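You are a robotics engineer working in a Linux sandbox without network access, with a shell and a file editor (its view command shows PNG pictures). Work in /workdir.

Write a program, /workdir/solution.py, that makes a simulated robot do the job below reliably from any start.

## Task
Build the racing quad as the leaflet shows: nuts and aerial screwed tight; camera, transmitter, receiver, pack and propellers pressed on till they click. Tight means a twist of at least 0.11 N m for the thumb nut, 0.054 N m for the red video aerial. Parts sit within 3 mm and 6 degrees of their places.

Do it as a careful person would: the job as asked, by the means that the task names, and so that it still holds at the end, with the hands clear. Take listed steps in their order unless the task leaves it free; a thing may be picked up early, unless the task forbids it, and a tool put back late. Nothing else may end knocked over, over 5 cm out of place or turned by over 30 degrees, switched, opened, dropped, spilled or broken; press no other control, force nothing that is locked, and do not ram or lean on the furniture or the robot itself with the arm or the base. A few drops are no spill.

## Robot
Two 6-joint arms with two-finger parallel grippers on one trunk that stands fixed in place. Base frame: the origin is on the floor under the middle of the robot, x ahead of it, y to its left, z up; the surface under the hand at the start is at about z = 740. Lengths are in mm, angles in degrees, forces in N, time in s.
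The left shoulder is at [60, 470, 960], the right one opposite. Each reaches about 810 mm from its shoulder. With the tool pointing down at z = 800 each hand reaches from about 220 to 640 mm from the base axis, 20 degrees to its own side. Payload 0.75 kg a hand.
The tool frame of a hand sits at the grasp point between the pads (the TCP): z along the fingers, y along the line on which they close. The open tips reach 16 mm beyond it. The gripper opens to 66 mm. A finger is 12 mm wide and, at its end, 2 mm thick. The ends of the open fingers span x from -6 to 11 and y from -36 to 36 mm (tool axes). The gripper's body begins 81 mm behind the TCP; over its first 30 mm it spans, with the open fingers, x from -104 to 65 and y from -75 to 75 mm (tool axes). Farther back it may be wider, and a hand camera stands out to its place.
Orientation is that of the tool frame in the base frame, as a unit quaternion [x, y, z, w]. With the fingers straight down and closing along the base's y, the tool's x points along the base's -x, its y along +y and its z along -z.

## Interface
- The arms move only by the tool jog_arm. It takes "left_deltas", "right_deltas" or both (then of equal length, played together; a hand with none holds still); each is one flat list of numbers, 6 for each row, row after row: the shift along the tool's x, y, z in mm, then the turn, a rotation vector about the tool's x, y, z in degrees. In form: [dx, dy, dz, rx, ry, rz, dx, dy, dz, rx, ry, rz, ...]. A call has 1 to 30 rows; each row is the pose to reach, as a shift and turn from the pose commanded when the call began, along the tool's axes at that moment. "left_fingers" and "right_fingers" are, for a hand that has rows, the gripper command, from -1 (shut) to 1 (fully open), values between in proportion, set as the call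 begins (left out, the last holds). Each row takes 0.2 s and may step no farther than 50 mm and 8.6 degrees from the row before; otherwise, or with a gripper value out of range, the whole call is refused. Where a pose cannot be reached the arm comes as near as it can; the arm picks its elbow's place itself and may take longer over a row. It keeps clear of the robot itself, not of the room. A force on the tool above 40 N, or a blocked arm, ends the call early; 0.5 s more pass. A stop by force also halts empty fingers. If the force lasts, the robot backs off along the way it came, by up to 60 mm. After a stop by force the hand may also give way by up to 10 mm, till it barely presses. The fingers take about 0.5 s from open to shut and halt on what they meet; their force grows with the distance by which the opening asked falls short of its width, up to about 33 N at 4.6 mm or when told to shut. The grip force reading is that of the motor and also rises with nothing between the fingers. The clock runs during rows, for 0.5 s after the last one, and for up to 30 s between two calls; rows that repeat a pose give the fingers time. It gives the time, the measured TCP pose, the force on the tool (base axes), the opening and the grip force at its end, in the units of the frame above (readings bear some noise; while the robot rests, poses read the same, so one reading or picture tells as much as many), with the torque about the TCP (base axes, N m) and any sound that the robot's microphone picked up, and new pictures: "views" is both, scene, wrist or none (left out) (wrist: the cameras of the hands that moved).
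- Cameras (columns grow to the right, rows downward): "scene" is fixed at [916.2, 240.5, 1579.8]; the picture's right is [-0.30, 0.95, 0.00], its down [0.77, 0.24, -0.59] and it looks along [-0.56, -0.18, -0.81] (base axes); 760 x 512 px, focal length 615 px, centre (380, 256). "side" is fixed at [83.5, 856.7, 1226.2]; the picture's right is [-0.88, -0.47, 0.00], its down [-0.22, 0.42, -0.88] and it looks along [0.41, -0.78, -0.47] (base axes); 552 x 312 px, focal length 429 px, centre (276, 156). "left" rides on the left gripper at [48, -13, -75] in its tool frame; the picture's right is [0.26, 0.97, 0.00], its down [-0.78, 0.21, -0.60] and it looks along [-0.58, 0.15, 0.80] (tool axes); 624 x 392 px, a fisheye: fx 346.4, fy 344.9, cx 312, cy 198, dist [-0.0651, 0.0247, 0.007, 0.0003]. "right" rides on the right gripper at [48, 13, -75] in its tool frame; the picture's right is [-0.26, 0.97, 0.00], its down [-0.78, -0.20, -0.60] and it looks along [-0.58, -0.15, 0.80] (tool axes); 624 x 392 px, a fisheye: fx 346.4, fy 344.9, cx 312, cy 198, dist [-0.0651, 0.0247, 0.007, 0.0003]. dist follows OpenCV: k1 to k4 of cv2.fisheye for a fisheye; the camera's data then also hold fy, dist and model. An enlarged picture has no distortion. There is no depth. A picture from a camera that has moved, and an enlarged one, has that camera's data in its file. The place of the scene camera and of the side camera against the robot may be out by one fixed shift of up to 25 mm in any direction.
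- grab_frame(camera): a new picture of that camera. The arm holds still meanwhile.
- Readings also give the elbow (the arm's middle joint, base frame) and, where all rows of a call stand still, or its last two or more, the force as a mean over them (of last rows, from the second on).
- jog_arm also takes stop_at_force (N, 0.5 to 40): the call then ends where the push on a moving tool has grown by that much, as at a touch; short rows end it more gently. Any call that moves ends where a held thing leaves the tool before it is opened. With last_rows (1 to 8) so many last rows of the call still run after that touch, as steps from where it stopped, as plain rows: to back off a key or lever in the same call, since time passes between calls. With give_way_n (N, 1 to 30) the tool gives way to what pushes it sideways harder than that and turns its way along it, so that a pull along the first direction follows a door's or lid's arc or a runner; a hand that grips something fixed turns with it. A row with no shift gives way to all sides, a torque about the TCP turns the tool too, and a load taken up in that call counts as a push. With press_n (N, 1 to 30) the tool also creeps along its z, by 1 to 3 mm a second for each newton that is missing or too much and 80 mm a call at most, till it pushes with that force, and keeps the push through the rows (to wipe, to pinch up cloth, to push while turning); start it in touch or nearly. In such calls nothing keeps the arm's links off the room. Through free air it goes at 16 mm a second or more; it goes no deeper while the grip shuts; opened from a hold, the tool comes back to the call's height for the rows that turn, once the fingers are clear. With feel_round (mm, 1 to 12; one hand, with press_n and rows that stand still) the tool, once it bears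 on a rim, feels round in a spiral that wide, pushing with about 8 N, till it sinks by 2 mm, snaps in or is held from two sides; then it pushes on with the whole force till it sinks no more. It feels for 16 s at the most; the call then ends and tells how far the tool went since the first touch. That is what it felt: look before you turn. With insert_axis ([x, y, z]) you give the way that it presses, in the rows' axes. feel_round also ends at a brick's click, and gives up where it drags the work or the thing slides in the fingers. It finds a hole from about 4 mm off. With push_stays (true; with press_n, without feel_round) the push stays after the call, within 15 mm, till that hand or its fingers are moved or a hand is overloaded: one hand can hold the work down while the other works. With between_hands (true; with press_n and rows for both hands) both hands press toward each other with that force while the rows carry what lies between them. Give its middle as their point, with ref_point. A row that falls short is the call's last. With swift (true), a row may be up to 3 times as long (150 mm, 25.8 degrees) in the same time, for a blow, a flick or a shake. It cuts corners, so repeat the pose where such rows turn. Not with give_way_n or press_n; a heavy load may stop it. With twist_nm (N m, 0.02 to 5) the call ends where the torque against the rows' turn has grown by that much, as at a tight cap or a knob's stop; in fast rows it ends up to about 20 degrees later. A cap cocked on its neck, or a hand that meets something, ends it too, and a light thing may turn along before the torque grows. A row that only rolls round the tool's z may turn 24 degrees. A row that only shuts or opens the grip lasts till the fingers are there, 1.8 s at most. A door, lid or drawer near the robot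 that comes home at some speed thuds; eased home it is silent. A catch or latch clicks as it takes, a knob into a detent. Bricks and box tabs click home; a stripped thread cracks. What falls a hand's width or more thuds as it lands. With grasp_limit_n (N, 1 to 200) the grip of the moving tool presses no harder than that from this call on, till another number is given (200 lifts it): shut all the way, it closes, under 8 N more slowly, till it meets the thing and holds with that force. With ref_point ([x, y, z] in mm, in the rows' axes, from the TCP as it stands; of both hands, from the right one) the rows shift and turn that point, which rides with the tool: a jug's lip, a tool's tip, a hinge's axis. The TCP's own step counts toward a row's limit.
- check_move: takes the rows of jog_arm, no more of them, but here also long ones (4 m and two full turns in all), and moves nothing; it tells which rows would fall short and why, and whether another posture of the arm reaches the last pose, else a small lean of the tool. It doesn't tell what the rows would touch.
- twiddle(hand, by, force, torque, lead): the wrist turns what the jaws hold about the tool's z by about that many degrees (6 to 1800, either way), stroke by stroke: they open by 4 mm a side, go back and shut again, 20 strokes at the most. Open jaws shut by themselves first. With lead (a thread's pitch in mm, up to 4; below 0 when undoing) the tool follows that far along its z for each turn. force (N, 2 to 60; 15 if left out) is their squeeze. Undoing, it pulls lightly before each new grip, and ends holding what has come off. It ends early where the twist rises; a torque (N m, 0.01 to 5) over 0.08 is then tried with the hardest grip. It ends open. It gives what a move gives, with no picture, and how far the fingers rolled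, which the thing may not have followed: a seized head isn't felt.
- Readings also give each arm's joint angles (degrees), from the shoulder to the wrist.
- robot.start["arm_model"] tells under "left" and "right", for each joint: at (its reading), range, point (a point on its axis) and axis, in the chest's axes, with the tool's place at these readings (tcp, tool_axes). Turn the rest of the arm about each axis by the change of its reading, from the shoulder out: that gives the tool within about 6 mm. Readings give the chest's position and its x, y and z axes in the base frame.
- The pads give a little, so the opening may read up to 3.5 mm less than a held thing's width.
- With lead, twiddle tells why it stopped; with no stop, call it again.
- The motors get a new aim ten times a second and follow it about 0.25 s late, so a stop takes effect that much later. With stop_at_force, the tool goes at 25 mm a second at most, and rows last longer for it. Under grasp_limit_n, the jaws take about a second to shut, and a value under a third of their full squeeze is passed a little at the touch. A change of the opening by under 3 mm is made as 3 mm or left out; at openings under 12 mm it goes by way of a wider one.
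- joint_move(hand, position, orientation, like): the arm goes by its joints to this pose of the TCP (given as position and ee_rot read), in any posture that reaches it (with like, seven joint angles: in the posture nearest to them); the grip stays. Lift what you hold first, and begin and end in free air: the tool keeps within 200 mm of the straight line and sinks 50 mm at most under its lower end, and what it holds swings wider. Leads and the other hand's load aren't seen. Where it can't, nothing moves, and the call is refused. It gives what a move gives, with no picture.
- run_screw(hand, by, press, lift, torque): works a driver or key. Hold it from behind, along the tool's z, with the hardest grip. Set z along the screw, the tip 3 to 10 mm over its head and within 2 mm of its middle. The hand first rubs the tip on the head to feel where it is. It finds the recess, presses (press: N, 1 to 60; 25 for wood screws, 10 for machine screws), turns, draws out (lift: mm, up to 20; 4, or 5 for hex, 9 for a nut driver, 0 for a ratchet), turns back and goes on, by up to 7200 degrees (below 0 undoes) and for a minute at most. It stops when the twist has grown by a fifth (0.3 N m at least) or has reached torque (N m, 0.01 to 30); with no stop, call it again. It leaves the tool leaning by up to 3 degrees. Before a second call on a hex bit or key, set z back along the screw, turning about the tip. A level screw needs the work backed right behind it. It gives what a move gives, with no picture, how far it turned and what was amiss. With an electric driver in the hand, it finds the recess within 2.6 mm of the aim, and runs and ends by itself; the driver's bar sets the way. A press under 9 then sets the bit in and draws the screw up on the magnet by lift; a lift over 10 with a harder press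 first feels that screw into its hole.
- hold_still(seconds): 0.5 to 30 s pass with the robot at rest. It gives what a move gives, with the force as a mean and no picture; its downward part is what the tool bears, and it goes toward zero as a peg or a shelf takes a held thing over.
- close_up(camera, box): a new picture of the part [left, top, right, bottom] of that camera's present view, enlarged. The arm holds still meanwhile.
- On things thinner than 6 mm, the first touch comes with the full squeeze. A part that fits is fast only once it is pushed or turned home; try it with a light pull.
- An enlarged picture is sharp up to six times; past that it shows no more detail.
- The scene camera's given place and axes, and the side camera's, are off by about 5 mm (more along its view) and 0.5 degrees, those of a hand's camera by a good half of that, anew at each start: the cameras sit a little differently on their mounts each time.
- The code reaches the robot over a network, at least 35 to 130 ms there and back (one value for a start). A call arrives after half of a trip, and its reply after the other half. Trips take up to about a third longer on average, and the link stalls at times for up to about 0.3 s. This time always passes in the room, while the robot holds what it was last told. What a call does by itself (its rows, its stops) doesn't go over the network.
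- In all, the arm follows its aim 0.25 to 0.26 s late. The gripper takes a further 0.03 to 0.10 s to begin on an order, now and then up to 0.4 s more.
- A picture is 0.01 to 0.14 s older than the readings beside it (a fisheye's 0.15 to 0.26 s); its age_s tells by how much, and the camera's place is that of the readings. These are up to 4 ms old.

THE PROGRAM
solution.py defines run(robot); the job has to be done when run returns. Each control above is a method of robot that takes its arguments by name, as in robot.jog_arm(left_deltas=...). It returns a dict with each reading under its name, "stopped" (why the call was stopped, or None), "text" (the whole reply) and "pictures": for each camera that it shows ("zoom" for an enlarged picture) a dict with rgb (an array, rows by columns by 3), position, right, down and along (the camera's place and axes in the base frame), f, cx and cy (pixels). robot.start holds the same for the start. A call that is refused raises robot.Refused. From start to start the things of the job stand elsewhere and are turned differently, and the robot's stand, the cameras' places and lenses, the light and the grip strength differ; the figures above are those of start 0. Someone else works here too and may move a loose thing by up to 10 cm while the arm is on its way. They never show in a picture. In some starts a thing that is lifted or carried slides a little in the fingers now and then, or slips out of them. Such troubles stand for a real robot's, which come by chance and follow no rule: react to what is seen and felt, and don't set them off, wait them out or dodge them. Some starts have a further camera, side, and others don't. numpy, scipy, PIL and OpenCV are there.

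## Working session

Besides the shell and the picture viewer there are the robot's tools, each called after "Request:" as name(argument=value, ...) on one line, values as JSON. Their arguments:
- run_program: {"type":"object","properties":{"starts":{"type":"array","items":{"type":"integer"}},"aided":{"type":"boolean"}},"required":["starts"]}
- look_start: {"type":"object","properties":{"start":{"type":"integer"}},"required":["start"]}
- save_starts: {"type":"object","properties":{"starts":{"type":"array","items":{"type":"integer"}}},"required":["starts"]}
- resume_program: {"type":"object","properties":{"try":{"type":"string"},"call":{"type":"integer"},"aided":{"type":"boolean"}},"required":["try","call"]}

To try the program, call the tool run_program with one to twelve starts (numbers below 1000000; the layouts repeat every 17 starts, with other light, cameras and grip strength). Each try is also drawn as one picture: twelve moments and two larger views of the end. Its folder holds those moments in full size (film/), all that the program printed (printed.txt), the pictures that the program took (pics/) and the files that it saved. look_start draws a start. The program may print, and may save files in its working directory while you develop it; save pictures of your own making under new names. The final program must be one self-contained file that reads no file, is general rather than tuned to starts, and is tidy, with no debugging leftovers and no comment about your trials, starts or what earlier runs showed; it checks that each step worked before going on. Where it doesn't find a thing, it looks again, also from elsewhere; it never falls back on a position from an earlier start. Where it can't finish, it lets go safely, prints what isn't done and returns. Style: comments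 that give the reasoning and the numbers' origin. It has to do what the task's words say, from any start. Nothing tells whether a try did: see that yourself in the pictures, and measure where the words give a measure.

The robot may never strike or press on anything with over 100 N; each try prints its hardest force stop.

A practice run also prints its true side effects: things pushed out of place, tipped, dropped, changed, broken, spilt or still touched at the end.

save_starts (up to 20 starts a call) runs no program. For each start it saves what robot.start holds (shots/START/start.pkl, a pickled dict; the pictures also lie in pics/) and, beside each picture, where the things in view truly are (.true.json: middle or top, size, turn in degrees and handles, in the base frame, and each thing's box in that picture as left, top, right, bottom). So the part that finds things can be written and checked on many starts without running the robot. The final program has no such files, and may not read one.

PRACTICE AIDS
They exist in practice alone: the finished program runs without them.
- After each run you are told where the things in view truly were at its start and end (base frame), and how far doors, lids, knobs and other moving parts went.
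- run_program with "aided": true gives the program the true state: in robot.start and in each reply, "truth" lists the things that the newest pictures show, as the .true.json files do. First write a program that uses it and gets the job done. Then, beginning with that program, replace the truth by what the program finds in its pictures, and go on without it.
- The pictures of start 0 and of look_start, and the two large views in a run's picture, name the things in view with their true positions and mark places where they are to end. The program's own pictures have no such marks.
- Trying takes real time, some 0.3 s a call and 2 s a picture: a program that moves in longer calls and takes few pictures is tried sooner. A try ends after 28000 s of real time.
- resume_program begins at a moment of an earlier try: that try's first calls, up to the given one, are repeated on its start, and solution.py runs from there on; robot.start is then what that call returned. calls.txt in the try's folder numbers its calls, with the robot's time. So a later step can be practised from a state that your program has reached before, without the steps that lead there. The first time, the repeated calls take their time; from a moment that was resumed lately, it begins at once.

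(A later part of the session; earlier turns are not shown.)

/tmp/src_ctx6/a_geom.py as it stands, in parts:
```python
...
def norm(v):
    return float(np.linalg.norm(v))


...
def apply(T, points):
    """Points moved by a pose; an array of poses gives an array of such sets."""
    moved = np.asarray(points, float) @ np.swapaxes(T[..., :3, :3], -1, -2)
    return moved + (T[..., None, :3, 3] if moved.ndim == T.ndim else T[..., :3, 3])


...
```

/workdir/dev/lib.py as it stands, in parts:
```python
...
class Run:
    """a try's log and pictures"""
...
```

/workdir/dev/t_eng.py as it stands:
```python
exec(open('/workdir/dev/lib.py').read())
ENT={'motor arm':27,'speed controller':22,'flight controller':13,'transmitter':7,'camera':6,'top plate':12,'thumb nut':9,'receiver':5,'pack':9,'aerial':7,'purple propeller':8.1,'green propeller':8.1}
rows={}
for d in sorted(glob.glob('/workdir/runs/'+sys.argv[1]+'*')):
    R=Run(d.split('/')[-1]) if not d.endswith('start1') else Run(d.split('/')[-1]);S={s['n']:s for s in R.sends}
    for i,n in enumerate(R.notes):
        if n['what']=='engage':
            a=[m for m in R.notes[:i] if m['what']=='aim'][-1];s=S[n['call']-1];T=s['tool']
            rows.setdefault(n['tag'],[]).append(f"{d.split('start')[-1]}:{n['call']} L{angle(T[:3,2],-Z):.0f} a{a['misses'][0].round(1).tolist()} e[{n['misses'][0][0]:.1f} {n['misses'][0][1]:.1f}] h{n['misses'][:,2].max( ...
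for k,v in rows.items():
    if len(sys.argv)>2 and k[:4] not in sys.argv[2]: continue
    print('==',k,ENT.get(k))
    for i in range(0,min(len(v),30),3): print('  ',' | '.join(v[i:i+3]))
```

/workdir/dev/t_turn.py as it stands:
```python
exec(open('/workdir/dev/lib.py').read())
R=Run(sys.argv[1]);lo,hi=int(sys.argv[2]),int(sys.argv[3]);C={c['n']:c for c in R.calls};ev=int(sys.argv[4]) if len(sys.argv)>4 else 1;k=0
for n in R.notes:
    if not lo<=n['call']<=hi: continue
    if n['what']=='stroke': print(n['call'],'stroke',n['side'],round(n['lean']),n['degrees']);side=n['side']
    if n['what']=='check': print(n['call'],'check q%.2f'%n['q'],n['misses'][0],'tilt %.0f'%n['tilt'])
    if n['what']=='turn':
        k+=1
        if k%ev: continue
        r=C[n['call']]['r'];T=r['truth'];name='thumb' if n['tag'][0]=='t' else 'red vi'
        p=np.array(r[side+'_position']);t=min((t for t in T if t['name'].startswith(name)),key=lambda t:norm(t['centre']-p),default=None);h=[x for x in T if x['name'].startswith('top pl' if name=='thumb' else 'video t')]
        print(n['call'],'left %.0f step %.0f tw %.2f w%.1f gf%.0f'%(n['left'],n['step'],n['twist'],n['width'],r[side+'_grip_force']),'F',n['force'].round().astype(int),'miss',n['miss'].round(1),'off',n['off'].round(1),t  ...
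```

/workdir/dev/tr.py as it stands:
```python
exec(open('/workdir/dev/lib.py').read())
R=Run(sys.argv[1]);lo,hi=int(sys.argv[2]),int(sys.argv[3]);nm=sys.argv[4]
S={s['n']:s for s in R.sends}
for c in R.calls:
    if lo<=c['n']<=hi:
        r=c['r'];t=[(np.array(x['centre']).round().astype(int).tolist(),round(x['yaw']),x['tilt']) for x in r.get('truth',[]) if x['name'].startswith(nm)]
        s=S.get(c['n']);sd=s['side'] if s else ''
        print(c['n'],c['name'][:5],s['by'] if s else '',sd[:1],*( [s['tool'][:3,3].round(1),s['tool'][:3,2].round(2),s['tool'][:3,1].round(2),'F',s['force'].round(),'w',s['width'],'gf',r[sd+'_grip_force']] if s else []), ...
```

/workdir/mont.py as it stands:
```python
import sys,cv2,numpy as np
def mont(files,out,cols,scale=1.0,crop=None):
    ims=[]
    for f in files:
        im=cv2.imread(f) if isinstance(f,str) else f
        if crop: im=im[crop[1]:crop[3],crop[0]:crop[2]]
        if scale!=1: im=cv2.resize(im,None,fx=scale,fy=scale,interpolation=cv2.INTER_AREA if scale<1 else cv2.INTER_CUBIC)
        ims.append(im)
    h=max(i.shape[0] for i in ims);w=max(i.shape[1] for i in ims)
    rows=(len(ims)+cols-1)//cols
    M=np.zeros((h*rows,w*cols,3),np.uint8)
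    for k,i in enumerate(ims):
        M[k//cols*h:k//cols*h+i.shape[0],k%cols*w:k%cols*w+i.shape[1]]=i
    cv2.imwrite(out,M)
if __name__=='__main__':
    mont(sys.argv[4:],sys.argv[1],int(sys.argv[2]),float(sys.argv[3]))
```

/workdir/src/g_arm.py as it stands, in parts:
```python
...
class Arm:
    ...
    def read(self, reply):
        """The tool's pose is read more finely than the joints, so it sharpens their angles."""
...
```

```bash
cd /workdir; python3 dev/t_eng.py 020 "rece thum top  moto purp gree" | cut -c1-190; python3 dev/show.py 020_start0 p 125 127 167 169 319 321 >/dev/null 2>&1 || python3 dev/show.py 020_start0 120 170 aim,engage
```

```text
== top plate 12
   0:400 L0 a[-0.3 -0.0 0.0] e[-0.0 0.2] h5.8 F1 | 13:232 L20 a[-0.3 -0.3 -0.4] e[-0.2 -0.0] h6.7 F0 | 15:107 L21 a[0.6 -0.2 0.4] e[0.5 1.5] h12.7 F9
   15:121 L20 a[0.1 0.4 -0.3] e[0.1 0.5] h6.6 F1 | 2:80 L11 a[0.4 -0.3 0.9] e[0.7 -0.7] h6.0 F0 | 5:129 L10 a[-0.1 -0.2 -0.2] e[1.2 -1.9] h13.4 F10
   5:148 L10 a[0.4 -0.0 0.4] e[0.7 -0.4] h6.7 F0 | 6:311 L17 a[-0.2 0.1 0.7] e[-0.1 -0.4] h7.0 F1 | 7:132 L30 a[0.1 -0.3 0.9] e[1.1 -1.0] h13.2 F10
   7:148 L29 a[0.1 -0.3 1.4] e[0.1 0.3] h5.0 F1 | 9:188 L27 a[-0.1 0.2 0.4] e[-0.3 -0.5] h4.5 F1
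== receiver 5
   0:465 L34 a[-0.2 0.5 -0.5] e[-0.1 0.0] h3.3 F5 | 13:283 L30 a[-0.1 -0.1 0.5] e[-0.1 0.2] h2.4 F4 | 9:256 L17 a[-0.2 -0.5 1.0] e[0.1 0.2] h4.1 F7
   9:268 L17 a[0.4 -0.3 -0.7] e[0.6 0.1] h4.3 F10 | 9:288 L17 a[-0.0 0.1 0.6] e[0.1 0.1] h4.3 F8 | 9:297 L17 a[-0.3 -0.2 0.0] e[0.0 0.5] h4.2 F7
   9:310 L17 a[0.3 0.1 -0.5] e[-1.3 0.5] h2.8 F1
== motor arm 27
   1:214 L10 a[0.2 -0.0 0.1] e[0.5 0.2] h21.3 F0 | 1:297 L9 a[-0.4 -0.2 0.3] e[1.0 0.3] h24.8 F1 | 1:331 L10 a[-0.5 0.5 1.3] e[-0.2 0.6] h21.3 F-0
   1:413 L20 a[0.2 -0.6 0.4] e[-0.8 -0.6] h21.8 F-0 | 1:467 L41 a[-0.3 -0.0 0.5] e[-0.7 -0.3] h24.3 F2 | 1:477 L43 a[0.1 -0.1 0.5] e[-0.2 0.3] h22.4 F0
   10:134 L1 a[0.4 -0.2 2.1] e[0.5 -0.3] h20.9 F0 | 10:181 L10 a[0.3 0.1 0.9] e[0.5 -0.1] h22.0 F1 | 10:215 L29 a[0.3 0.1 1.4] e[0.3 0.3] h22.2 F2
   10:274 L0 a[-0.2 0.1 0.4] e[-0.7 0.3] h20.3 F1 | 3:159 L9 a[-0.1 0.0 -0.2] e[-0.1 -0.7] h19.1 F0 | 3:207 L10 a[0.1 -0.4 1.3] e[-0.8 0.6] h19.9 F0
   3:287 L11 a[-0.1 0.1 -0.3] e[0.2 0.7] h24.2 F1 | 3:350 L26 a[0.2 0.1 -0.7] e[-0.2 0.5] h18.8 F1
== purple propeller 8.1
   1:533 L0 a[-0.2 0.0 -0.2] e[-0.3 -0.4] h3.7 F2 | 1:798 L34 a[-0.3 -0.1 -0.8] e[-0.2 0.2] h2.2 F3 | 10:323 L9 a[0.2 -0.2 -0.2] e[-0.2 -0.3] h3.2 F3
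   10:561 L2 a[-0.0 -0.4 -0.3] e[-0.2 0.0] h2.5 F1 | 3:393 L2 a[-0.2 0.3 0.5] e[-0.7 0.1] h3.3 F0 | 3:651 L25 a[-0.4 0.3 -0.1] e[0.1 -0.7] h5.4 F2
== green propeller 8.1
   1:606 L10 a[0.0 -0.0 0.1] e[0.1 -0.6] h2.9 F1 | 1:675 L10 a[-0.4 0.3 0.7] e[-0.3 0.2] h2.6 F3 | 10:393 L20 a[0.0 0.3 0.4] e[0.5 0.4] h2.4 F2
   10:448 L35 a[-0.0 0.4 0.9] e[0.3 -0.0] h3.1 F4 | 3:452 L9 a[-0.1 0.2 -0.4] e[0.1 0.0] h4.1 F2 | 3:510 L10 a[0.3 -0.1 0.1] e[-0.0 0.3] h2.9 F3
== thumb nut 9
   15:163 L11 a[0.3 -0.0 -0.0] e[0.5 0.2] h4.4 F6 | 15:478 L36 a[0.1 -0.2 0.6] e[0.1 0.3] h4.0 F1 | 15:632 L31 a[0.0 -0.4 -0.5] e[0.0 0.2] h4.8 F1
   2:127 L10 a[-0.4 -0.0 -1.4] e[-0.4 -0.0] h3.6 F2 | 2:297 L3 a[0.3 0.4 -0.3] e[0.8 1.4] h4.1 F2 | 2:505 L18 a[-0.1 -0.0 -0.4] e[0.2 0.3] h4.6 F1
   5:182 L0 a[0.3 0.4 -0.8] e[-0.1 -0.9] h3.1 F1 | 5:389 L20 a[0.1 -0.2 0.0] e[-0.1 0.4] h3.5 F4 | 5:764 L10 a[-0.2 -0.5 -0.3] e[-0.2 0.7] h3.7 F2
   7:191 L0 a[0.0 0.1 1.5] e[-0.6 -0.3] h3.1 F6
```

View /workdir/pics/m.png

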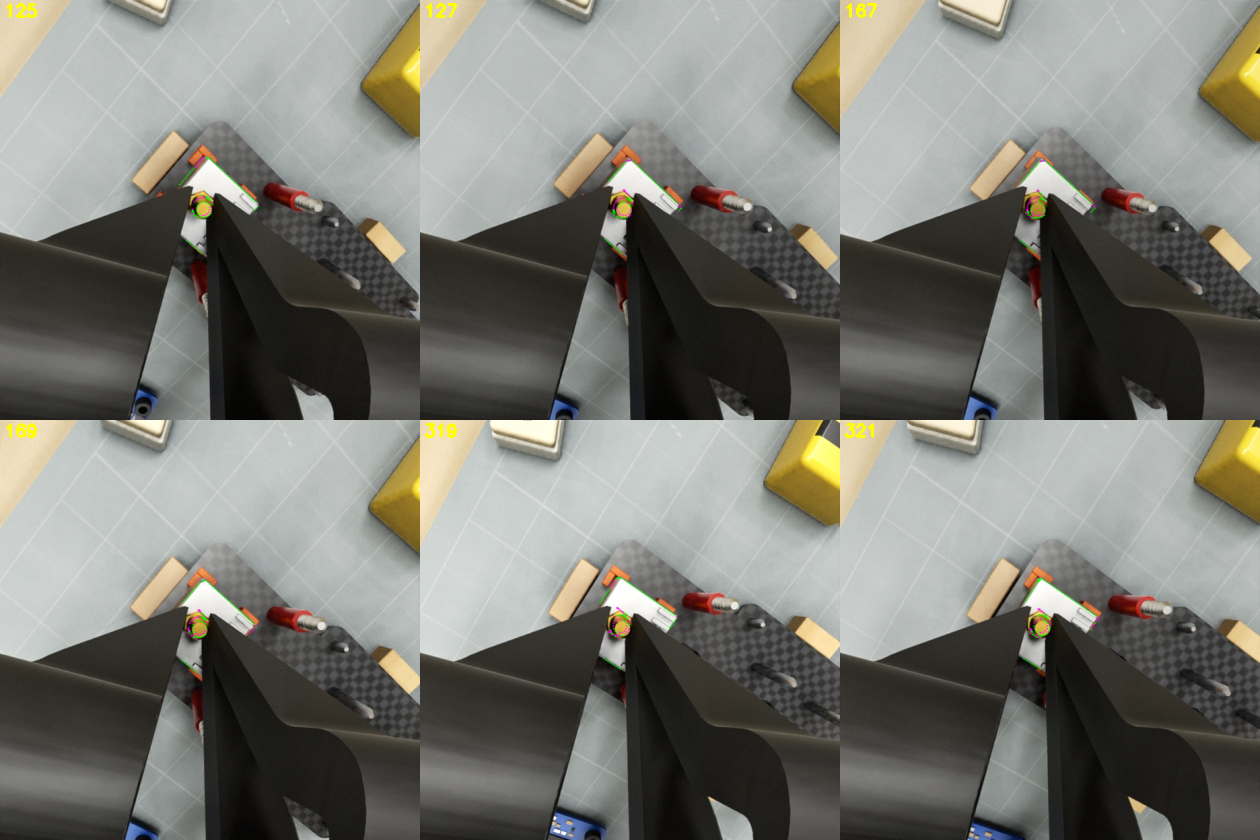

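```bash
cd /workdir; for s in 2 15 5; do cut -c1-100 runs/020_start$s/printed.txt | tr '\n' ';' | sed 's/stopped in row//g; s/thumb nut/N/g; s/the commanded[^;]*//g'; echo; done;  python3 dev/t_turn.py 020_start2 125 260 1 | cut -c1-190 | sed 's/(array(//g; s/step //' | head -50
```

```text
layout 2;missing [];top plate True ('left', 1.3, True) 51;top plate OK True clicks 0;N True ('right', 0.2, True) 100;[218] STOPPED  4 (right hand): the held thing left the tool; ;[241] STOPPED  28 (right hand): the held thing left the tool; ;N True ('left', 0.6, True) 281;N True None 344;N True None 352;N True None 360;N True None 368;N True None 376;N FAILED False clicks 0;N True ('right', 2.4, True) 385;N True None 416;N True None 424;N True None 432;N True None 440;N True None 448;N True None 456;N True None 464;N FAILED False clicks 0;N True ('right', 2.6, True) 472;N FAILED False clicks 0;cpu 261 MB 361;
layout 15;missing [];top plate True ('left', 8.5, False) 51;top plate True ('right', 0.8, True) 74;top plate OK True clicks 0;N True ('right', 0.6, True) 139;N OK False clicks 0;N True ('right', 4.0, True) 459;N OK False clicks 0;N True ('right', 4.0, True) 595;N OK False clicks 0;cpu 69 MB 332;
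layout 5;missing ['speed controller'];top plate True ('left', 0.2, True) 99;top plate OK True clicks 0;N True ('left', 0.2, True) 164;N OK False clicks 0;N True ('right', 4.1, True) 330;N True ('left', 2.2, True) 363;N OK False clicks 0;N True ('right', 5.5, False) 706;N True ('left', 2.4, True) 726;[893] STOPPED  4 (left hand): the held thing left the tool; ;N OK False clicks 0;cpu 118 MB 374;
129 stroke right 0 330
137 left 1984 330 tw -0.02 w12.4 gf14 F [-1 -2  3] miss [ 1.5 -1.1 30.7] off [-0.3  0.4 -2.4] [376,  21, 799]), -86, 0) [430,   0, 793]), -90) 
149 left 1654 330 tw -0.01 w12.4 gf13 F [-1 -2  2] miss [-1.3 -0.9 -6. ] off [-1.1 -0.7 -3.4] [375,  20, 798]), -42, 0) [429,   0, 793]), -90) 
161 left 1324 330 tw -0.02 w12.2 gf15 F [ 0 -1  2] miss [-1.5 -1.  -7.8] off [-0.8  0.2 -3.3] [375,  20, 798]), 4, 0) [429,  -1, 793]), -90) 
169 left 994 330 tw -0.00 w12.4 gf13 F [0 1 1] miss [-1.3 -0.4 -4.3] off [-0.8 -0.1 -4.4] [375,  20, 797]), 49, 0) [429,  -1, 793]), -90) 
179 left 664 330 tw -0.01 w12.2 gf15 F [-1 -1  1] miss [-1.5 -0.5 -4.5] off [-0.8  0.3 -4.2] [375,  20, 797]), 94, 0) [429,   0, 793]), -90) 
189 left 334 330 tw -0.05 w12.4 gf13 F [2 4 3] miss [-1.1 -1.4 -4.7] off [-0.6  1.4 -5. ] [375,  21, 796]), 140, 0) [430,  -1, 793]), -90) 
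201 left 150 184 tw -0.02 w12.4 gf13 F [0 0 3] miss [-1.8  0.4 -2.8] off [-1.1 -0.4 -3.1] [376,  21, 796]), -30, 0) [430,   1, 793]), -89) 
210 left 135 15 tw -0.01 w12.1 gf26 F [1 2 6] miss [-2.7 -0.3 -4.8] off [0.2 0.3 0.2] [376,  21, 796]), -43, 0) [430,   1, 793]), -89) 
211 left 120 15 tw 0.01 w12.1 gf25 F [ 0 -1  3] miss [-2.7 -0.3 -4.8] off [0.1 0.2 0.3] [376,  21, 796]), -59, 0) [430,   1, 793]), -89) 
212 left 105 15 tw -0.02 w12.1 gf25 F [-1 -3  6] miss [-2.7 -0.3 -4.8] off [0.1 0.3 0.4] [376,  21, 795]), -73, 0) [430,   1, 793]), -90) 
213 left 90 15 tw -0.02 w12.1 gf26 F [0 0 2] miss [-2.7 -0.3 -4.8] off [-0.2  0.1  0.4] [376,  21, 795]), -88, 0) [430,   1, 793]), -90) 
214 left 75 15 tw -0.06 w12.1 gf25 F [-2 -5  2] miss [-2.7 -0.3 -4.8] off [-0.3  0.   0.5] [376,  21, 795]), -102, 0) [430,   1, 793]), -90) 
215 left 60 15 tw -0.10 w12.1 gf26 F [0 0 7] miss [-2.7 -0.3 -4.8] off [-0.5  0.2  0.2] [376,  21, 795]), -114, 0) [429,   1, 793]), -90) 
216 left 45 15 tw -0.14 w12.2 gf26 F [-1 -2  4] miss [-2.7 -0.3 -4.8] off [-0.3 -0.1  0.1] [376,  21, 795]), -125, 0) [430,   0, 793]), -91) 
217 left 30 15 tw -0.10 w12.8 gf28 F [1 1 8] miss [-2.7 -0.3 -4.8] off [-0.  -0.5 -0.1] [376,  23, 796]), -126, 2) [429,   1, 794]), -91) 
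218 left 15 15 tw 0.06 w0.4 gf30 F [2 2 5] miss [-2.7 -0.3 -4.8] off [ 0.9 -0.7  0.1] [378,  29, 795]), -141, 11) [428,  -2, 800]), -100) 
225 check q0.25 [-1.31 -0.22  2.08] tilt 1
233 stroke right 0 330
241 left 1984 330 tw -0.04 w0.2 gf0 F [0 0 0] miss [-1.3 -1.  32.9] off [-3.  -2.3 -6.8] [365,  -2, 800]), -157, 5) [404, -45, 796]), -116) 
248 check q0.04 [-0.06 -0.6   5.32] tilt 0
```

```bash
cd /workdir; cat > /tmp/q.py <<'E'
exec(open('/workdir/dev/lib.py').read())
for d in sorted(glob.glob('/workdir/runs/020_*')):
    R=Run(d.split('/')[-1]);C={c['n']:c for c in R.calls};S={s['n']:s for s in R.sends}
    for n in R.notes:
        if n['what']=='press' and n['force']==6:
            s=S[n['call']]
            if s['width']>2: continue
            T=s['tool'];c=S[n['call']-1];tips=np.array([(x,y,16.) for x in (-2.3,7.3) for y in (-1,1)])
            tr=min(C[n['call']-2]['r']['truth'],key=lambda t:norm((np.array(t['centre'])-n['at'])[:2])+abs(t['foot_top_z'][1]-n['at'][2]))
            print(d[-7:],n['call'],tr['name'][:9],'top',tr['foot_top_z'][1],'up in tool',T[2,:3].round(2),'creep z %.1f F%.0f'%(apply(c['tool'],tips)[:,2].min(),c['force'][2]),'press z %.1f F%.0f'%(apply(T,tips)[:,2].min(),s['force'][2]))
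E
python3 /tmp/q.py; sed -n 95,146p src/f_kinematics.py
```

```text
_start0 344 video tra top 786.0 up in tool [ 0.19 -0.1  -0.98] creep z 777.0 F3 press z 776.4 F9
_start1 626 motor arm top 788.0 up in tool [ 0.19  0.11 -0.98] creep z 793.1 F5 press z 792.5 F11
_start1 698 motor arm top 788.0 up in tool [ 0.18  0.11 -0.98] creep z 792.8 F3 press z 792.5 F10
_start1 819 motor arm top 788.0 up in tool [ 0.67  0.   -0.74] creep z 792.5 F3 press z 791.9 F10
start10 414 motor arm top 788.0 up in tool [-0.   -0.01 -1.  ] creep z 792.6 F11 press z 792.4 F18
start10 471 motor arm top 793.0 up in tool [ 0.47 -0.27 -0.84] creep z 793.2 F4 press z 792.5 F11
start10 585 motor arm top 788.0 up in tool [ 0.18 -0.11 -0.98] creep z 793.3 F5 press z 792.5 F11
_start3 414 motor arm top 788.0 up in tool [-0.  0. -1.] creep z 793.1 F8 press z 792.7 F16
_start3 473 motor arm top 788.0 up in tool [ 0.19  0.11 -0.98] creep z 793.7 F7 press z 793.3 F11
_start3 533 yellow ra top 775.0 up in tool [ 0.19  0.11 -0.98] creep z 793.9 F6 press z 793.3 F12
_start3 681 motor arm top 788.0 up in tool [ 0.46  0.28 -0.84] creep z 793.4 F4 press z 792.9 F11
_start9 1225 red video top 852.0 up in tool [ 0.47  0.28 -0.84] creep z 855.4 F5 press z 854.5 F11
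_start9 1243 red video top 850.0 up in tool [ 0.47 -0.27 -0.84] creep z 853.7 F4 press z 853.1 F12
_start9 1257 red video top 850.0 up in tool [ 0.46  0.27 -0.85] creep z 854.3 F4 press z 853.7 F9
_start9 1275 red video top 850.0 up in tool [ 0.53 -0.01 -0.85] creep z 854.2 F3 press z 853.7 F8
_start9 1292 red video top 850.0 up in tool [ 0.59 -0.34 -0.73] creep z 854.0 F3 press z 853.7 F9
_start9 1308 red video top 850.0 up in tool [ 0.47  0.28 -0.84] creep z 854.0 F4 press z 853.7 F11
_start9 1325 satellite top 803.0 up in tool [ 0.19  0.11 -0.98] creep z 807.0 F6 press z 806.6 F14
        return self._base @ chain(q + self._offsets(q))[0] @ self.flange

    def joints(self, T, rounds=3):
        """The readings at which the tool is truly there; with no rounds, good to a degree or two."""
        true = solve_joints(inv(self._base) @ T @ inv(self.flange))
        q = true - self._offsets(self.MIDDLE)
        for _ in range(rounds):
            q = true - self._offsets(q)
        return q

    def _slopes(self, q):
        """The camera's poses at these readings, and how each unknown moves them."""
        tool = self.tool(q)
        camera = tool @ self.mount
        eye = camera[:, :3, 3]
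        J = jacobian(q + self._offsets(q), eye - self._base[:3, 3])
        blocks = [(J[:, :, None, :] * self._terms(q)[:, None]).reshape(len(q), 6, 24)]
        for frame in (pose(None, np.tile(self._base[:3, 3], (len(q), 1))), tool):
            axes = np.swapaxes(frame[:, :3, :3], 1, 2)
            turn = np.radians(np.concatenate([axes, np.cross(axes, (eye - frame[:, :3, 3])[:, None])], 2))
            blocks += [np.swapaxes(b, 1, 2) for b in (turn, np.concatenate([0 * axes, axes], 2))]
        return camera, np.concatenate(blocks, 2)

    def doubt(self, q):
        """The covariance of the camera's pose at a reading."""
        J = self._slopes(q[None])[1][0]
        return J @ self.covariance @ J.T + self.ROUGH

    def learn(self, rounds=2, slack=0.0):
        """Fit all fixes.  Their x and y count to the nearest square, and less with slack (mm)."""
        q, seen, noise = (np.array(column) for column in zip(*self.fixes))
        information = np.linalg.inv(noise + self.ROUGH + np.diag([0, 0, 0, 1, 1, 0]) * slack ** 2)
        prior = np.diag(self.SPREAD ** -2)
        for k in range(rounds):
            camera, J = self._slopes(q)
            miss = gap(seen, camera)
            miss[:, 3:5] = wrap(miss[:, 3:5], PITCH)
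            size = np.einsum("ni,nij,nj->n", miss, information, miss)
            weighted = information / (1 + size / max(15, 2 * np.median(size)))[:, None, None] @ J
            self.covariance = np.linalg.inv(prior + np.einsum("nia,nib->ab", J, weighted))
            self.x = self.x + self.covariance @ (np.einsum("nia,ni->a", weighted, miss) - prior @ self.x)
        return miss

    def begin(self):
        """The first fit: by turn and height alone, then with the grid's phase that suits best."""
        miss = self.learn(6, slack=1000)
        self.x[27:29] += np.angle(np.exp(2j * np.pi * miss[:, 3:5] / PITCH).sum(0)) / (2 * np.pi) * PITCH
        for slack in (5, 2, 0):
            miss = self.learn(3, slack)
        return miss
```

```bash
cd /workdir; cat > /tmp/q.py <<'E'
exec(open('/workdir/dev/lib.py').read())
for run in ['020_start15','020_start5','020_start7']:
  R=Run(run);C={c['n']:c for c in R.calls};out=[];prev=None;k=0
  for n in R.notes:
    if n['what']=='engage' and n['tag'][0]=='t': k=0
    if n['what']=='stroke':
        k+=1
        if k==1: print('\n\n',run,n['call'],'stroke',n['side'],round(n['lean']),n['degrees']);side=n['side'];prev=None;lc=0
    if n['what']=='check' and k==1: print('\n check',n['misses'][0].round(1))
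    if n['what']=='turn' and k==1 and n['left']>-330:
        r=C[n['call']]['r'];T=r['truth'];p=np.array(r[side+'_position']);t=min((t for t in T if t['name'].startswith('thumb')),key=lambda t:norm(t['centre']-p))
        dy=((prev-t['yaw'])%360) if prev is not None else 0;prev=t['yaw']
        print('%s%d:%d/%d t%d z%d o%.0f'%('| ' if n['call']>lc+1 else '',n['left'],dy if dy<350 else dy-360,n['step'],-100*n['twist'],t['centre'][2]-795,norm(n['off'][:2])),end=', ');lc=n['call']
E
python3 /tmp/q.py
```

```text
 020_start15 165 stroke right 15 145
| 2169:0/145 t0 z5 o2, | 2024:134/145 t2 z4 o2, | 1879:135/145 t1 z4 o2, | 1734:136/145 t1 z4 o1, | 1589:135/145 t1 z5 o2, | 1444:134/145 t3 z3 o0, | 1299:136/145 t2 z3 o1, | 1154:134/145 t0 z3 o2, | 1009:135/145 t0 z2 o2, | 864:135/145 t0 z2 o1, | 719:137/145 t0 z3 o0, | 574:134/145 t0 z3 o1, | 429:135/145 t-2 z2 o2, | 284:134/145 t-1 z1 o1, | 150:125/134 t-1 z1 o2, | 135:16/15 t0 z1 o2, 120:15/15 t-2 z1 o1, 105:15/15 t0 z1 o1, 90:15/15 t-2 z1 o1, 75:15/15 t-2 z1 o1, 60:14/15 t-5 z1 o1, 45:15/15 t1 z0 o1, 30:15/15 t2 z0 o1, 15:14/15 t10 z0 o1, 5:9/10 t11 z0 o2, | -10:4/15 t8 z0 o1, -25:7/15 t1 z0 o1, -40:11/15 t0 z0 o1, -55:14/15 t4 z0 o1, -70:11/15 t0 z1 o1, -85:4/15 t-4 z1 o1, -100:2/15 t9 z0 o1, -115:11/15 t6 z0 o2, -130:15/15 t5 z0 o3, -140:9/10 t15 z0 o3, | -155:6/15 t8 z0 o2, -170:13/15 t5 z0 o1, -185:10/15 t10 z0 o1, -200:12/15 t11 z0 o1, -215:5/15 t5 z0 o1, -230:0/15 t-2 z0 o2, -245:5/15 t8 z1 o2, -260:12/15 t13 z0 o2, -275:9/15 t16 z0 o2, -285:0/10 t5 z0 o3, | -300:-1/15 t5 z0 o1, -315:0/15 t3 z0 o1, 
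 check [ 0.8  0.8 -0. ]


 020_start15 480 stroke right 25 85
| 2229:0/85 t-1 z5 o1, | 2144:91/85 t1 z4 o1, 
 check [0.3 0.4 3.8]


 020_start15 634 stroke right 40 80
| 2234:0/80 t0 z5 o2, | 2154:86/80 t4 z4 o2, | 2074:83/80 t8 z4 o3, | 1994:79/80 t1 z6 o2, | 1914:69/80 t3 z4 o2, | 1834:84/80 t2 z5 o1, | 1754:82/80 t5 z4 o3, | 1674:80/80 t1 z4 o2, | 1594:68/80 t13 z3 o3, | 1514:87/80 t2 z3 o2, 
 check [0.4 0.2 2.4]


 020_start5 184 stroke left 0 330
| 1984:0/330 t1 z4 o1, | 1654:318/330 t0 z3 o1, | 1324:315/330 t0 z3 o1, | 994:314/330 t1 z2 o1, | 664:316/330 t0 z2 o1, | 334:313/330 t5 z1 o1, | 150:172/184 t0 z1 o1, | 135:11/15 t5 z1 o0, 120:15/15 t4 z1 o0, 105:15/15 t1 z0 o0, 90:15/15 t0 z0 o0, 75:14/15 t4 z0 o1, 60:13/15 t8 z0 o1, 45:12/15 t13 z0 o1, 30:8/15 t17 z0 o2, 15:0/15 t8 z0 o3, 0:1/15 t10 z0 o5, -15:1/15 t-8 z0 o6, -30:0/15 t7 z0 o7, 
 check [ 0.1  0.3 -0. ]


 020_start5 391 stroke left 25 95
| 2219:0/95 t0 z5 o1, | 2124:88/95 t-4 z4 o1, | 2029:91/95 t-2 z4 o1, | 1934:90/95 t-3 z4 o1, | 1839:90/95 t0 z4 o0, | 1744:90/95 t-2 z4 o1, | 1649:90/95 t-1 z4 o1, | 1554:90/95 t0 z3 o1, | 1459:90/95 t-2 z3 o1, | 1364:90/95 t-10 z3 o1, | 1269:91/95 t-2 z3 o1, | 1174:88/95 t-6 z3 o1, | 1079:91/95 t-3 z2 o0, | 984:89/95 t-1 z2 o1, | 889:91/95 t-2 z2 o1, | 794:90/95 t-3 z2 o2, | 699:90/95 t-5 z2 o1, | 604:89/95 t0 z2 o1, | 509:91/95 t-2 z2 o1, | 414:91/95 t-3 z1 o1, | 319:88/95 t0 z1 o1, | 224:91/95 t0 z1 o1, | 150:69/74 t-2 z1 o1, | 135:16/15 t0 z1 o1, 120:16/15 t-4 z1 o0, 105:15/15 t-5 z1 o0, 90:15/15 t-6 z1 o0, 75:16/15 t-3 z1 o0, 60:15/15 t0 z0 o1, 55:5/5 t6 z0 o1, | 40:17/15 t0 z0 o1, 25:14/15 t8 z0 o1, 10:9/15 t10 z0 o1, -5:0/15 t-1 z0 o1, -20:0/15 t0 z0 o1, -35:5/15 t13 z0 o1, -40:0/5 t11 z0 o1, | -55:15/15 t3 z1 o2, -70:15/15 t9 z1 o1, -85:13/15 t7 z1 o1, -100:11/15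 t7 z2 o0, -115:1/15 t4 z0 o1, -130:0/15 t0 z0 o0, -135:1/5 t12 z0 o0, | -150:0/15 t10 z0 o1, -165:0/15 t3 z0 o0, -180:0/15 t-2 z1 o0, -195:0/15 t12 z0 o0, -210:0/15 t7 z0 o1, -225:0/15 t-1 z0 o1, -230:0/5 t13 z0 o1, | -245:0/15 t13 z0 o1, -260:0/15 t5 z0 o0, -275:0/15 t-5 z0 o0, -290:0/15 t13 z1 o1, -305:0/15 t4 z0 o1, -320:0/15 t-1 z0 o1, -325:0/5 t9 z0 o0, 
 check [-0.2  0.5 -0.4]


 020_start5 766 stroke left 20 135
| 2179:0/135 t0 z4 o1, | 2044:136/135 t0 z4 o1, | 1909:135/135 t3 z4 o2, | 1774:135/135 t0 z4 o1, | 1639:136/135 t-1 z3 o1, | 1504:134/135 t-2 z3 o2, | 1369:136/135 t-5 z4 o2, | 1234:135/135 t-1 z3 o2, | 1099:134/135 t-5 z2 o1, | 964:136/135 t2 z2 o2, | 829:135/135 t1 z2 o1, | 694:134/135 t4 z1 o2, | 559:135/135 t0 z3 o3, | 424:136/135 t-1 z3 o2, | 289:134/135 t0 z1 o2, | 154:136/135 t0 z2 o3, | 139:12/15 t6 z0 o1, 124:10/15 t15 z0 o1, 109:1/15 t10 z0 o1, 94:0/15 t2 z0 o1, 79:0/15 t13 z1 o2, 64:1/15 t8 z1 o4, 49:-1/15 t-3 z0 o5, 34:1/15 t2 z1 o4, 19:0/15 t13 z0 o6, | 4:0/15 t0 z0 o1, -10:0/15 t16 z0 o1, -25:1/15 t5 z0 o1, -40:0/15 t-4 z0 o2, -55:6/15 t4 z1 o3, -70:1/15 t5 z1 o4, -85:1/15 t5 z1 o4, -100:0/15 t3 z1 o5, -115:0/15 t12 z1 o5, | -130:0/15 t6 z0 o1, -145:0/15 t0 z0 o1, -160:1/15 t19 z0 o1, -175:0/15 t5 z0 o1, -190:-1/15 t-1 z0 o2, -205:1/15 t9 z1 o3, -220:0/15 t6 z0 o4, -235:0/15 t5 z0 o5, -250:0/15 t11 z0 o5, | -265:0/15 t6 z0 o1, -280:0/15 t-1 z0 o2, -295:1/15 t14 z0 o1, -310:0/15 t6 z0 o1, -325:0/15 t-7 z1 o2, 
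 check [-0.2  0.6 -0.2]


 020_start7 193 stroke right 0 330
| 1984:0/330 t2 z4 o1, | 1654:315/330 t0 z3 o1, | 1324:315/330 t0 z3 o1, | 994:314/330 t1 z2 o1, | 664:316/330 t2 z2 o1, | 334:315/330 t5 z1 o1, | 150:169/184 t4 z1 o2, | 135:12/15 t3 z1 o1, 120:15/15 t3 z1 o1, 105:15/15 t3 z1 o1, 90:15/15 t2 z0 o1, 75:15/15 t0 z0 o1, 60:14/15 t9 z0 o1, 45:13/15 t13 z0 o1, 30:10/15 t17 z0 o1, 15:1/15 t8 z1 o1, 0:0/15 t5 z1 o2, -15:4/15 t5 z1 o3, -30:12/15 t8 z1 o4, -45:0/15 t-2 z1 o7, 
 check [-0.1  0.1 -0.3]
```

```bash
cd /workdir; sed -i "s/print('%s%d:%d\/%d t%d z%d o%.0f'%.*/print('%s%d t%d w%d g%d'%('| ' if n['call']>lc+1 else '',dy if dy<350 else dy-360,-100*n['twist'],round(10*n['width'])-120,r[side+'_grip_force']),end=', ');lc=n['call']/; s/n\['left'\]>-330/-330<n['left']<300/" /tmp/q.py; python3 /tmp/q.py; python3 dev/tr.py 020_start15 480 500 "thumb" | grep -v close | sed 's/\[(\[.*), (/(/' | cut -c1-150;  python3 dev/tr.py 020_start15 668 690 "zzz" | grep -v close | cut -c1-150
```

```text
 020_start15 165 stroke right 15 145
| 0 t-1 w6 g12, | 125 t-1 w6 g14, | 16 t0 w2 g23, 15 t-2 w2 g23, 15 t0 w2 g23, 15 t-2 w2 g24, 15 t-2 w2 g24, 14 t-5 w2 g23, 15 t1 w2 g24, 15 t2 w2 g23, 14 t10 w2 g23, 9 t11 w2 g23, | 4 t8 w2 g22, 7 t1 w6 g23, 11 t0 w9 g24, 14 t4 w9 g24, 11 t0 w9 g24, 4 t-4 w9 g23, 2 t9 w2 g22, 11 t6 w2 g22, 15 t5 w2 g22, 9 t15 w2 g22, | 6 t8 w2 g23, 13 t5 w6 g23, 10 t10 w6 g23, 12 t11 w9 g24, 5 t5 w9 g25, 0 t-2 w6 g23, 5 t8 w6 g23, 12 t13 w6 g23, 9 t16 w6 g24, 0 t5 w9 g24, | -1 t5 w9 g27, 0 t3 w2 g25, 
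 check [ 0.8  0.8 -0. ]


 020_start15 480 stroke right 25 85

 check [0.3 0.4 3.8]


 020_start15 634 stroke right 40 80

 check [0.4 0.2 2.4]


 020_start5 184 stroke left 0 330
| 0 t0 w4 g12, | 11 t5 w1 g23, 15 t4 w1 g23, 15 t1 w1 g23, 15 t0 w1 g23, 14 t4 w1 g23, 13 t8 w1 g23, 12 t13 w1 g23, 8 t17 w4 g24, 0 t8 w2 g22, 1 t10 w-5 g21, 1 t-8 w-21 g33, 0 t7 w-37 g32, 
 check [ 0.1  0.3 -0. ]


 020_start5 391 stroke left 25 95
| 0 t0 w4 g16, | 69 t-2 w4 g13, | 16 t0 w8 g22, 16 t-4 w8 g22, 15 t-5 w8 g22, 15 t-6 w8 g22, 16 t-3 w8 g22, 15 t0 w8 g22, 5 t6 w8 g22, | 17 t0 w2 g23, 14 t8 w2 g24, 9 t10 w8 g25, 0 t-1 w10 g25, 0 t0 w2 g23, 5 t13 w4 g24, 0 t11 w8 g25, | 15 t3 w4 g24, 15 t9 w4 g24, 13 t7 w4 g24, 11 t7 w8 g25, 1 t4 w10 g25, 0 t0 w2 g24, 1 t12 w2 g24, | 0 t10 w6 g25, 0 t3 w10 g26, 0 t-2 w2 g25, 0 t12 w6 g25, 0 t7 w10 g27, 0 t-1 w2 g24, 0 t13 w2 g24, | 0 t13 w6 g26, 0 t5 w10 g26, 0 t-5 w2 g25, 0 t13 w6 g26, 0 t4 w10 g26, 0 t-1 w2 g25, 0 t9 w2 g24, 
 check [-0.2  0.5 -0.4]


 020_start5 766 stroke left 20 135
| 0 t0 w4 g12, | 136 t0 w4 g16, | 12 t6 w2 g25, 10 t15 w4 g25, 1 t10 w10 g27, 0 t2 w4 g25, 0 t13 w2 g25, 1 t8 w10 g27, -1 t-3 w4 g26, 1 t2 w1 g24, 0 t13 w4 g25, | 0 t0 w6 g21, 0 t16 w4 g20, 1 t5 w10 g22, 0 t-4 w8 g21, 6 t4 w2 g20, 1 t5 w8 g21, 1 t5 w10 g21, 0 t3 w1 g33, 0 t12 w1 g32, | 0 t6 w10 g23, 0 t0 w2 g20, 1 t19 w8 g23, 0 t5 w10 g24, -1 t-1 w2 g21, 1 t9 w6 g22, 0 t6 w10 g22, 0 t5 w2 g21, 0 t11 w2 g21, | 0 t6 w10 g24, 0 t-1 w2 g22, 1 t14 w6 g23, 0 t6 w10 g24, 0 t-7 w2 g23, 
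 check [-0.2  0.6 -0.2]


 020_start7 193 stroke right 0 330
| 0 t4 w3 g15, | 12 t3 w2 g24, 15 t3 w2 g24, 15 t3 w2 g23, 15 t2 w2 g24, 15 t0 w2 g24, 14 t9 w2 g24, 13 t13 w2 g24, 10 t17 w3 g25, 1 t8 w8 g26, 0 t5 w-2 g23, 4 t5 w-10 g21, 12 t8 w-10 g20, 0 t-2 w-35 g25, 
 check [-0.1  0.1 -0.3]
480 jog_a follow r [589.3 -91.1 851.9] [ 0.22  0.54 -0.82] [ 0.92 -0.39 -0.01] F [ 2.  1. -2.] w 23.3 gf 0.0 ([582, -74, 800], -55, 0)]  
481 jog_a   ([582, -74, 800], -55, 0)]  
482 jog_a follow r [592.8 -90.3 847.8] [ 0.05  0.44 -0.9 ] [-0.98  0.19  0.03] F [-4. -2. -0.] w 23.3 gf 0.1 ([582, -74, 800], -55, 0)]  
484 jog_a follow r [593.1 -88.5 849.6] [ 0.06  0.44 -0.89] [-0.98  0.18  0.02] F [ 5.  2. -1.] w 23.3 gf 0.1 ([582, -74, 800], -55, 0)]  
485 jog_a settle r [593.2 -88.1 812.9] [ 0.06  0.42 -0.91] [-0.98  0.18  0.02] F [2. 1. 1.] w 23.3 gf 0.1 ([582, -74, 800], -55, 0)]  
486 jog_a follow r [593.5 -88.3 850.1] [ 0.06  0.44 -0.9 ] [-0.98  0.19  0.03] F [ 6.  4. -1.] w 20.7 gf 0.1 ([582, -73, 801], -57, 1)]  
487 jog_a settle r [591.9 -86.9 815.9] [ 0.07  0.42 -0.9 ] [-0.98  0.18  0.01] F [-2. -1.  1.] w 20.7 gf 0.0 ([582, -73, 801], -57, 1)]  
488 jog_a follow r [587.7 -94.5 835.7] [ 0.03  0.42 -0.91] [-0.98  0.19  0.06] F [ 7.  4. -1.] w 20.7 gf 0.1 ([581, -73, 801], -75, 1)]  
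489 jog_a settle r [593.4 -87.9 817.8] [ 0.08  0.42 -0.91] [-0.98  0.17 -0.  ] F [-2. -2.  1.] w 20.7 gf 0.0 ([581, -73, 801], -75, 1)]  
490 jog_a fingers r [592.3 -86.7 817.1] [ 0.07  0.42 -0.91] [-0.99  0.17 -0.  ] F [-0.  0.  1.] w 12.6 gf 11.0 ([582, -73, 800], -77, 0)]  
491 jog_a swing r [588.8 -82.5 815.9] [ 0.42 -0.03 -0.91] [0.09 1.   0.01] F [-7. -6.  2.] w 12.6 gf 14.8 ([582, -73, 800], -162, 0)]  
492 jog_a fingers r [589.3 -81.7 815.3] [ 0.42 -0.03 -0.91] [0.09 1.   0.01] F [-1. -1.  1.] w 22.6 gf 0.0 ([582, -73, 799], -162, 0)]  
493 jog_a swing r [593.2 -87.5 814.3] [ 0.07  0.42 -0.91] [-0.98  0.17  0.  ] F [-5. -3.  0.] w 22.6 gf 0.0 ([582, -73, 799], -162, 0)]  
494 jog_a follow r [593.  -87.9 850.3] [ 0.06  0.44 -0.9 ] [-0.98  0.19  0.03] F [ 5.  1. -2.] w 22.6 gf 0.0 ([582, -73, 799], -162, 0)]  
495 jog_a settle r [592.6 -88.1 814.3] [ 0.08  0.42 -0.91] [-0.98  0.17 -0.  ] F [-2. -2.  2.] w 22.6 gf 0.0 ([582, -73, 799], -162, 0)]  
496 jog_a follow r [592.5 -89.2 852. ] [ 0.06  0.44 -0.89] [-0.98  0.19  0.02] F [ 6.  4. -1.] w 22.6 gf 0.1 ([582, -73, 799], -162, 0)]  
497 jog_a settle r [592.6 -88.3 816.2] [ 0.07  0.42 -0.9 ] [-0.98  0.17  0.  ] F [-5. -3.  0.] w 22.6 gf 0.2 ([582, -73, 799], -162, 0)]  
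498 jog_a follow r [593.9 -88.3 850.3] [ 0.06  0.44 -0.89] [-0.98  0.19  0.03] F [ 4.  3. -2.] w 22.6 gf 0.1 ([582, -74, 799], -169, 0)]  
499 jog_a settle r [592.9 -87.4 818.1] [ 0.08  0.42 -0.9 ] [-0.98  0.18 -0.  ] F [-3. -2.  0.] w 22.6 gf 0.0 ([582, -74, 799], -169, 0)]  
500 jog_a fingers r [592.8 -87.5 816.8] [ 0.08  0.42 -0.9 ] [-0.99  0.17 -0.  ] F [-1. -1.  5.] w 12.6 gf 14.4 ([582, -73, 799], -169, 0)]  
668 jog_a settle r [593.4 -47.6 815. ] [ 0.11  0.64 -0.76] [-0.98  0.18 -0.  ] F [0. 0. 2.] w 21.8 gf 0.1 []  
669 jog_a follow r [594.6 -47.3 849.8] [ 0.09  0.66 -0.75] [-0.99  0.17  0.03] F [ 3.  1. -2.] w 21.8 gf 0.1 []  
670 jog_a settle r [594.1 -47.8 810.4] [ 0.11  0.63 -0.77] [-0.98  0.17  0.  ] F [2. 1. 0.] w 21.8 gf 0.0 []  
671 jog_a follow r [595.1 -48.3 850.2] [ 0.09  0.66 -0.75] [-0.99  0.17  0.03] F [ 0.  1. -2.] w 21.8 gf 0.1 []  
672 jog_a settle r [592.2 -46.5 812.5] [ 0.11  0.63 -0.77] [-0.99  0.17  0.  ] F [-3. -0.  1.] w 21.8 gf 0.2 []  
673 jog_a fingers r [593.  -46.8 810.9] [ 0.11  0.63 -0.77] [-0.99  0.17 -0.  ] F [-2. -1.  2.] w 13.3 gf 14.0 []  
674 jog_a swing r [585.7 -36.8 812.3] [ 0.64 -0.   -0.77] [-0.01  1.   -0.01] F [-4. -4. -0.] w 13.3 gf 13.7 []  
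675 jog_a fingers r [586.5 -35.6 813.5] [ 0.64  0.   -0.77] [-0.  1.  0.] F [-3. -3.  0.] w 22.2 gf 0.0 []  
676 jog_a swing r [594.6 -43.9 816. ] [ 0.11  0.64 -0.76] [-0.99  0.17 -0.  ] F [-3. -2.  1.] w 22.2 gf 0.0 []  
677 jog_a follow r [592.7 -46.5 849. ] [ 0.09  0.66 -0.75] [-0.98  0.17  0.03] F [ 7.  3. -1.] w 22.2 gf 0.0 []  
678 jog_a settle r [593.  -45.5 814.9] [ 0.12  0.64 -0.76] [-0.98  0.17 -0.  ] F [0. 1. 1.] w 22.2 gf 0.0 []  
679 jog_a follow r [596.1 -46.9 850.7] [ 0.09  0.66 -0.75] [-0.99  0.17  0.03] F [ 2.  1. -2.] w 22.2 gf 0.0 []  
680 jog_a settle r [593.2 -47.3 812.5] [ 0.11  0.63 -0.77] [-0.98  0.17 -0.  ] F [-0.  0.  0.] w 22.2 gf 0.2 []  
681 jog_a fingers r [593.2 -47.2 812.3] [ 0.11  0.63 -0.77] [-0.98  0.17 -0.  ] F [ 0. -0.  1.] w 12.9 gf 12.9 []  
682 jog_a swing r [585.4 -37.  811.5] [ 0.64 -0.   -0.77] [-0.01  1.   -0.01] F [-4. -5.  1.] w 12.6 gf 14.2 []  
683 jog_a fingers r [586.  -35.6 811.9] [ 0.64  0.01 -0.77] [-0.01  1.   -0.  ] F [0. 0. 0.] w 22.6 gf 0.1 []  
684 jog_a swing r [594.9 -43.8 816.4] [ 0.11  0.64 -0.76] [-0.99  0.17 -0.  ] F [-4. -2.  1.] w 22.6 gf 0.0 []  
685 jog_a follow r [594.3 -47.2 848. ] [ 0.09  0.66 -0.75] [-0.99  0.17  0.03] F [ 6.  3. -1.] w 22.6 gf 0.1 []  
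686 jog_a settle r [593.4 -46.4 815.1] [ 0.11  0.64 -0.76] [-0.98  0.17  0.  ] F [1. 0. 1.] w 22.6 gf 0.1 []  
687 jog_a follow r [595.3 -47.7 849.7] [ 0.09  0.66 -0.75] [-0.99  0.17  0.03] F [ 1.  1. -2.] w 22.6 gf 0.0 []  
688 jog_a settle r [591.2 -47.1 813. ] [ 0.11  0.64 -0.76] [-0.98  0.17  0.01] F [-2. -0.  1.] w 22.6 gf 0.1 []  
689 jog_a follow r [596.  -46.1 853. ] [ 0.1   0.66 -0.74] [-0.99  0.17  0.02] F [ 5.  2. -2.] w 22.6 gf 0.1 []  
690 jog_a settle r [593.  -46.5 810.4] [ 0.11  0.63 -0.77] [-0.98  0.17 -0.  ] F [-1.  0.  1.] w 22.6 gf 0.1 []  
```

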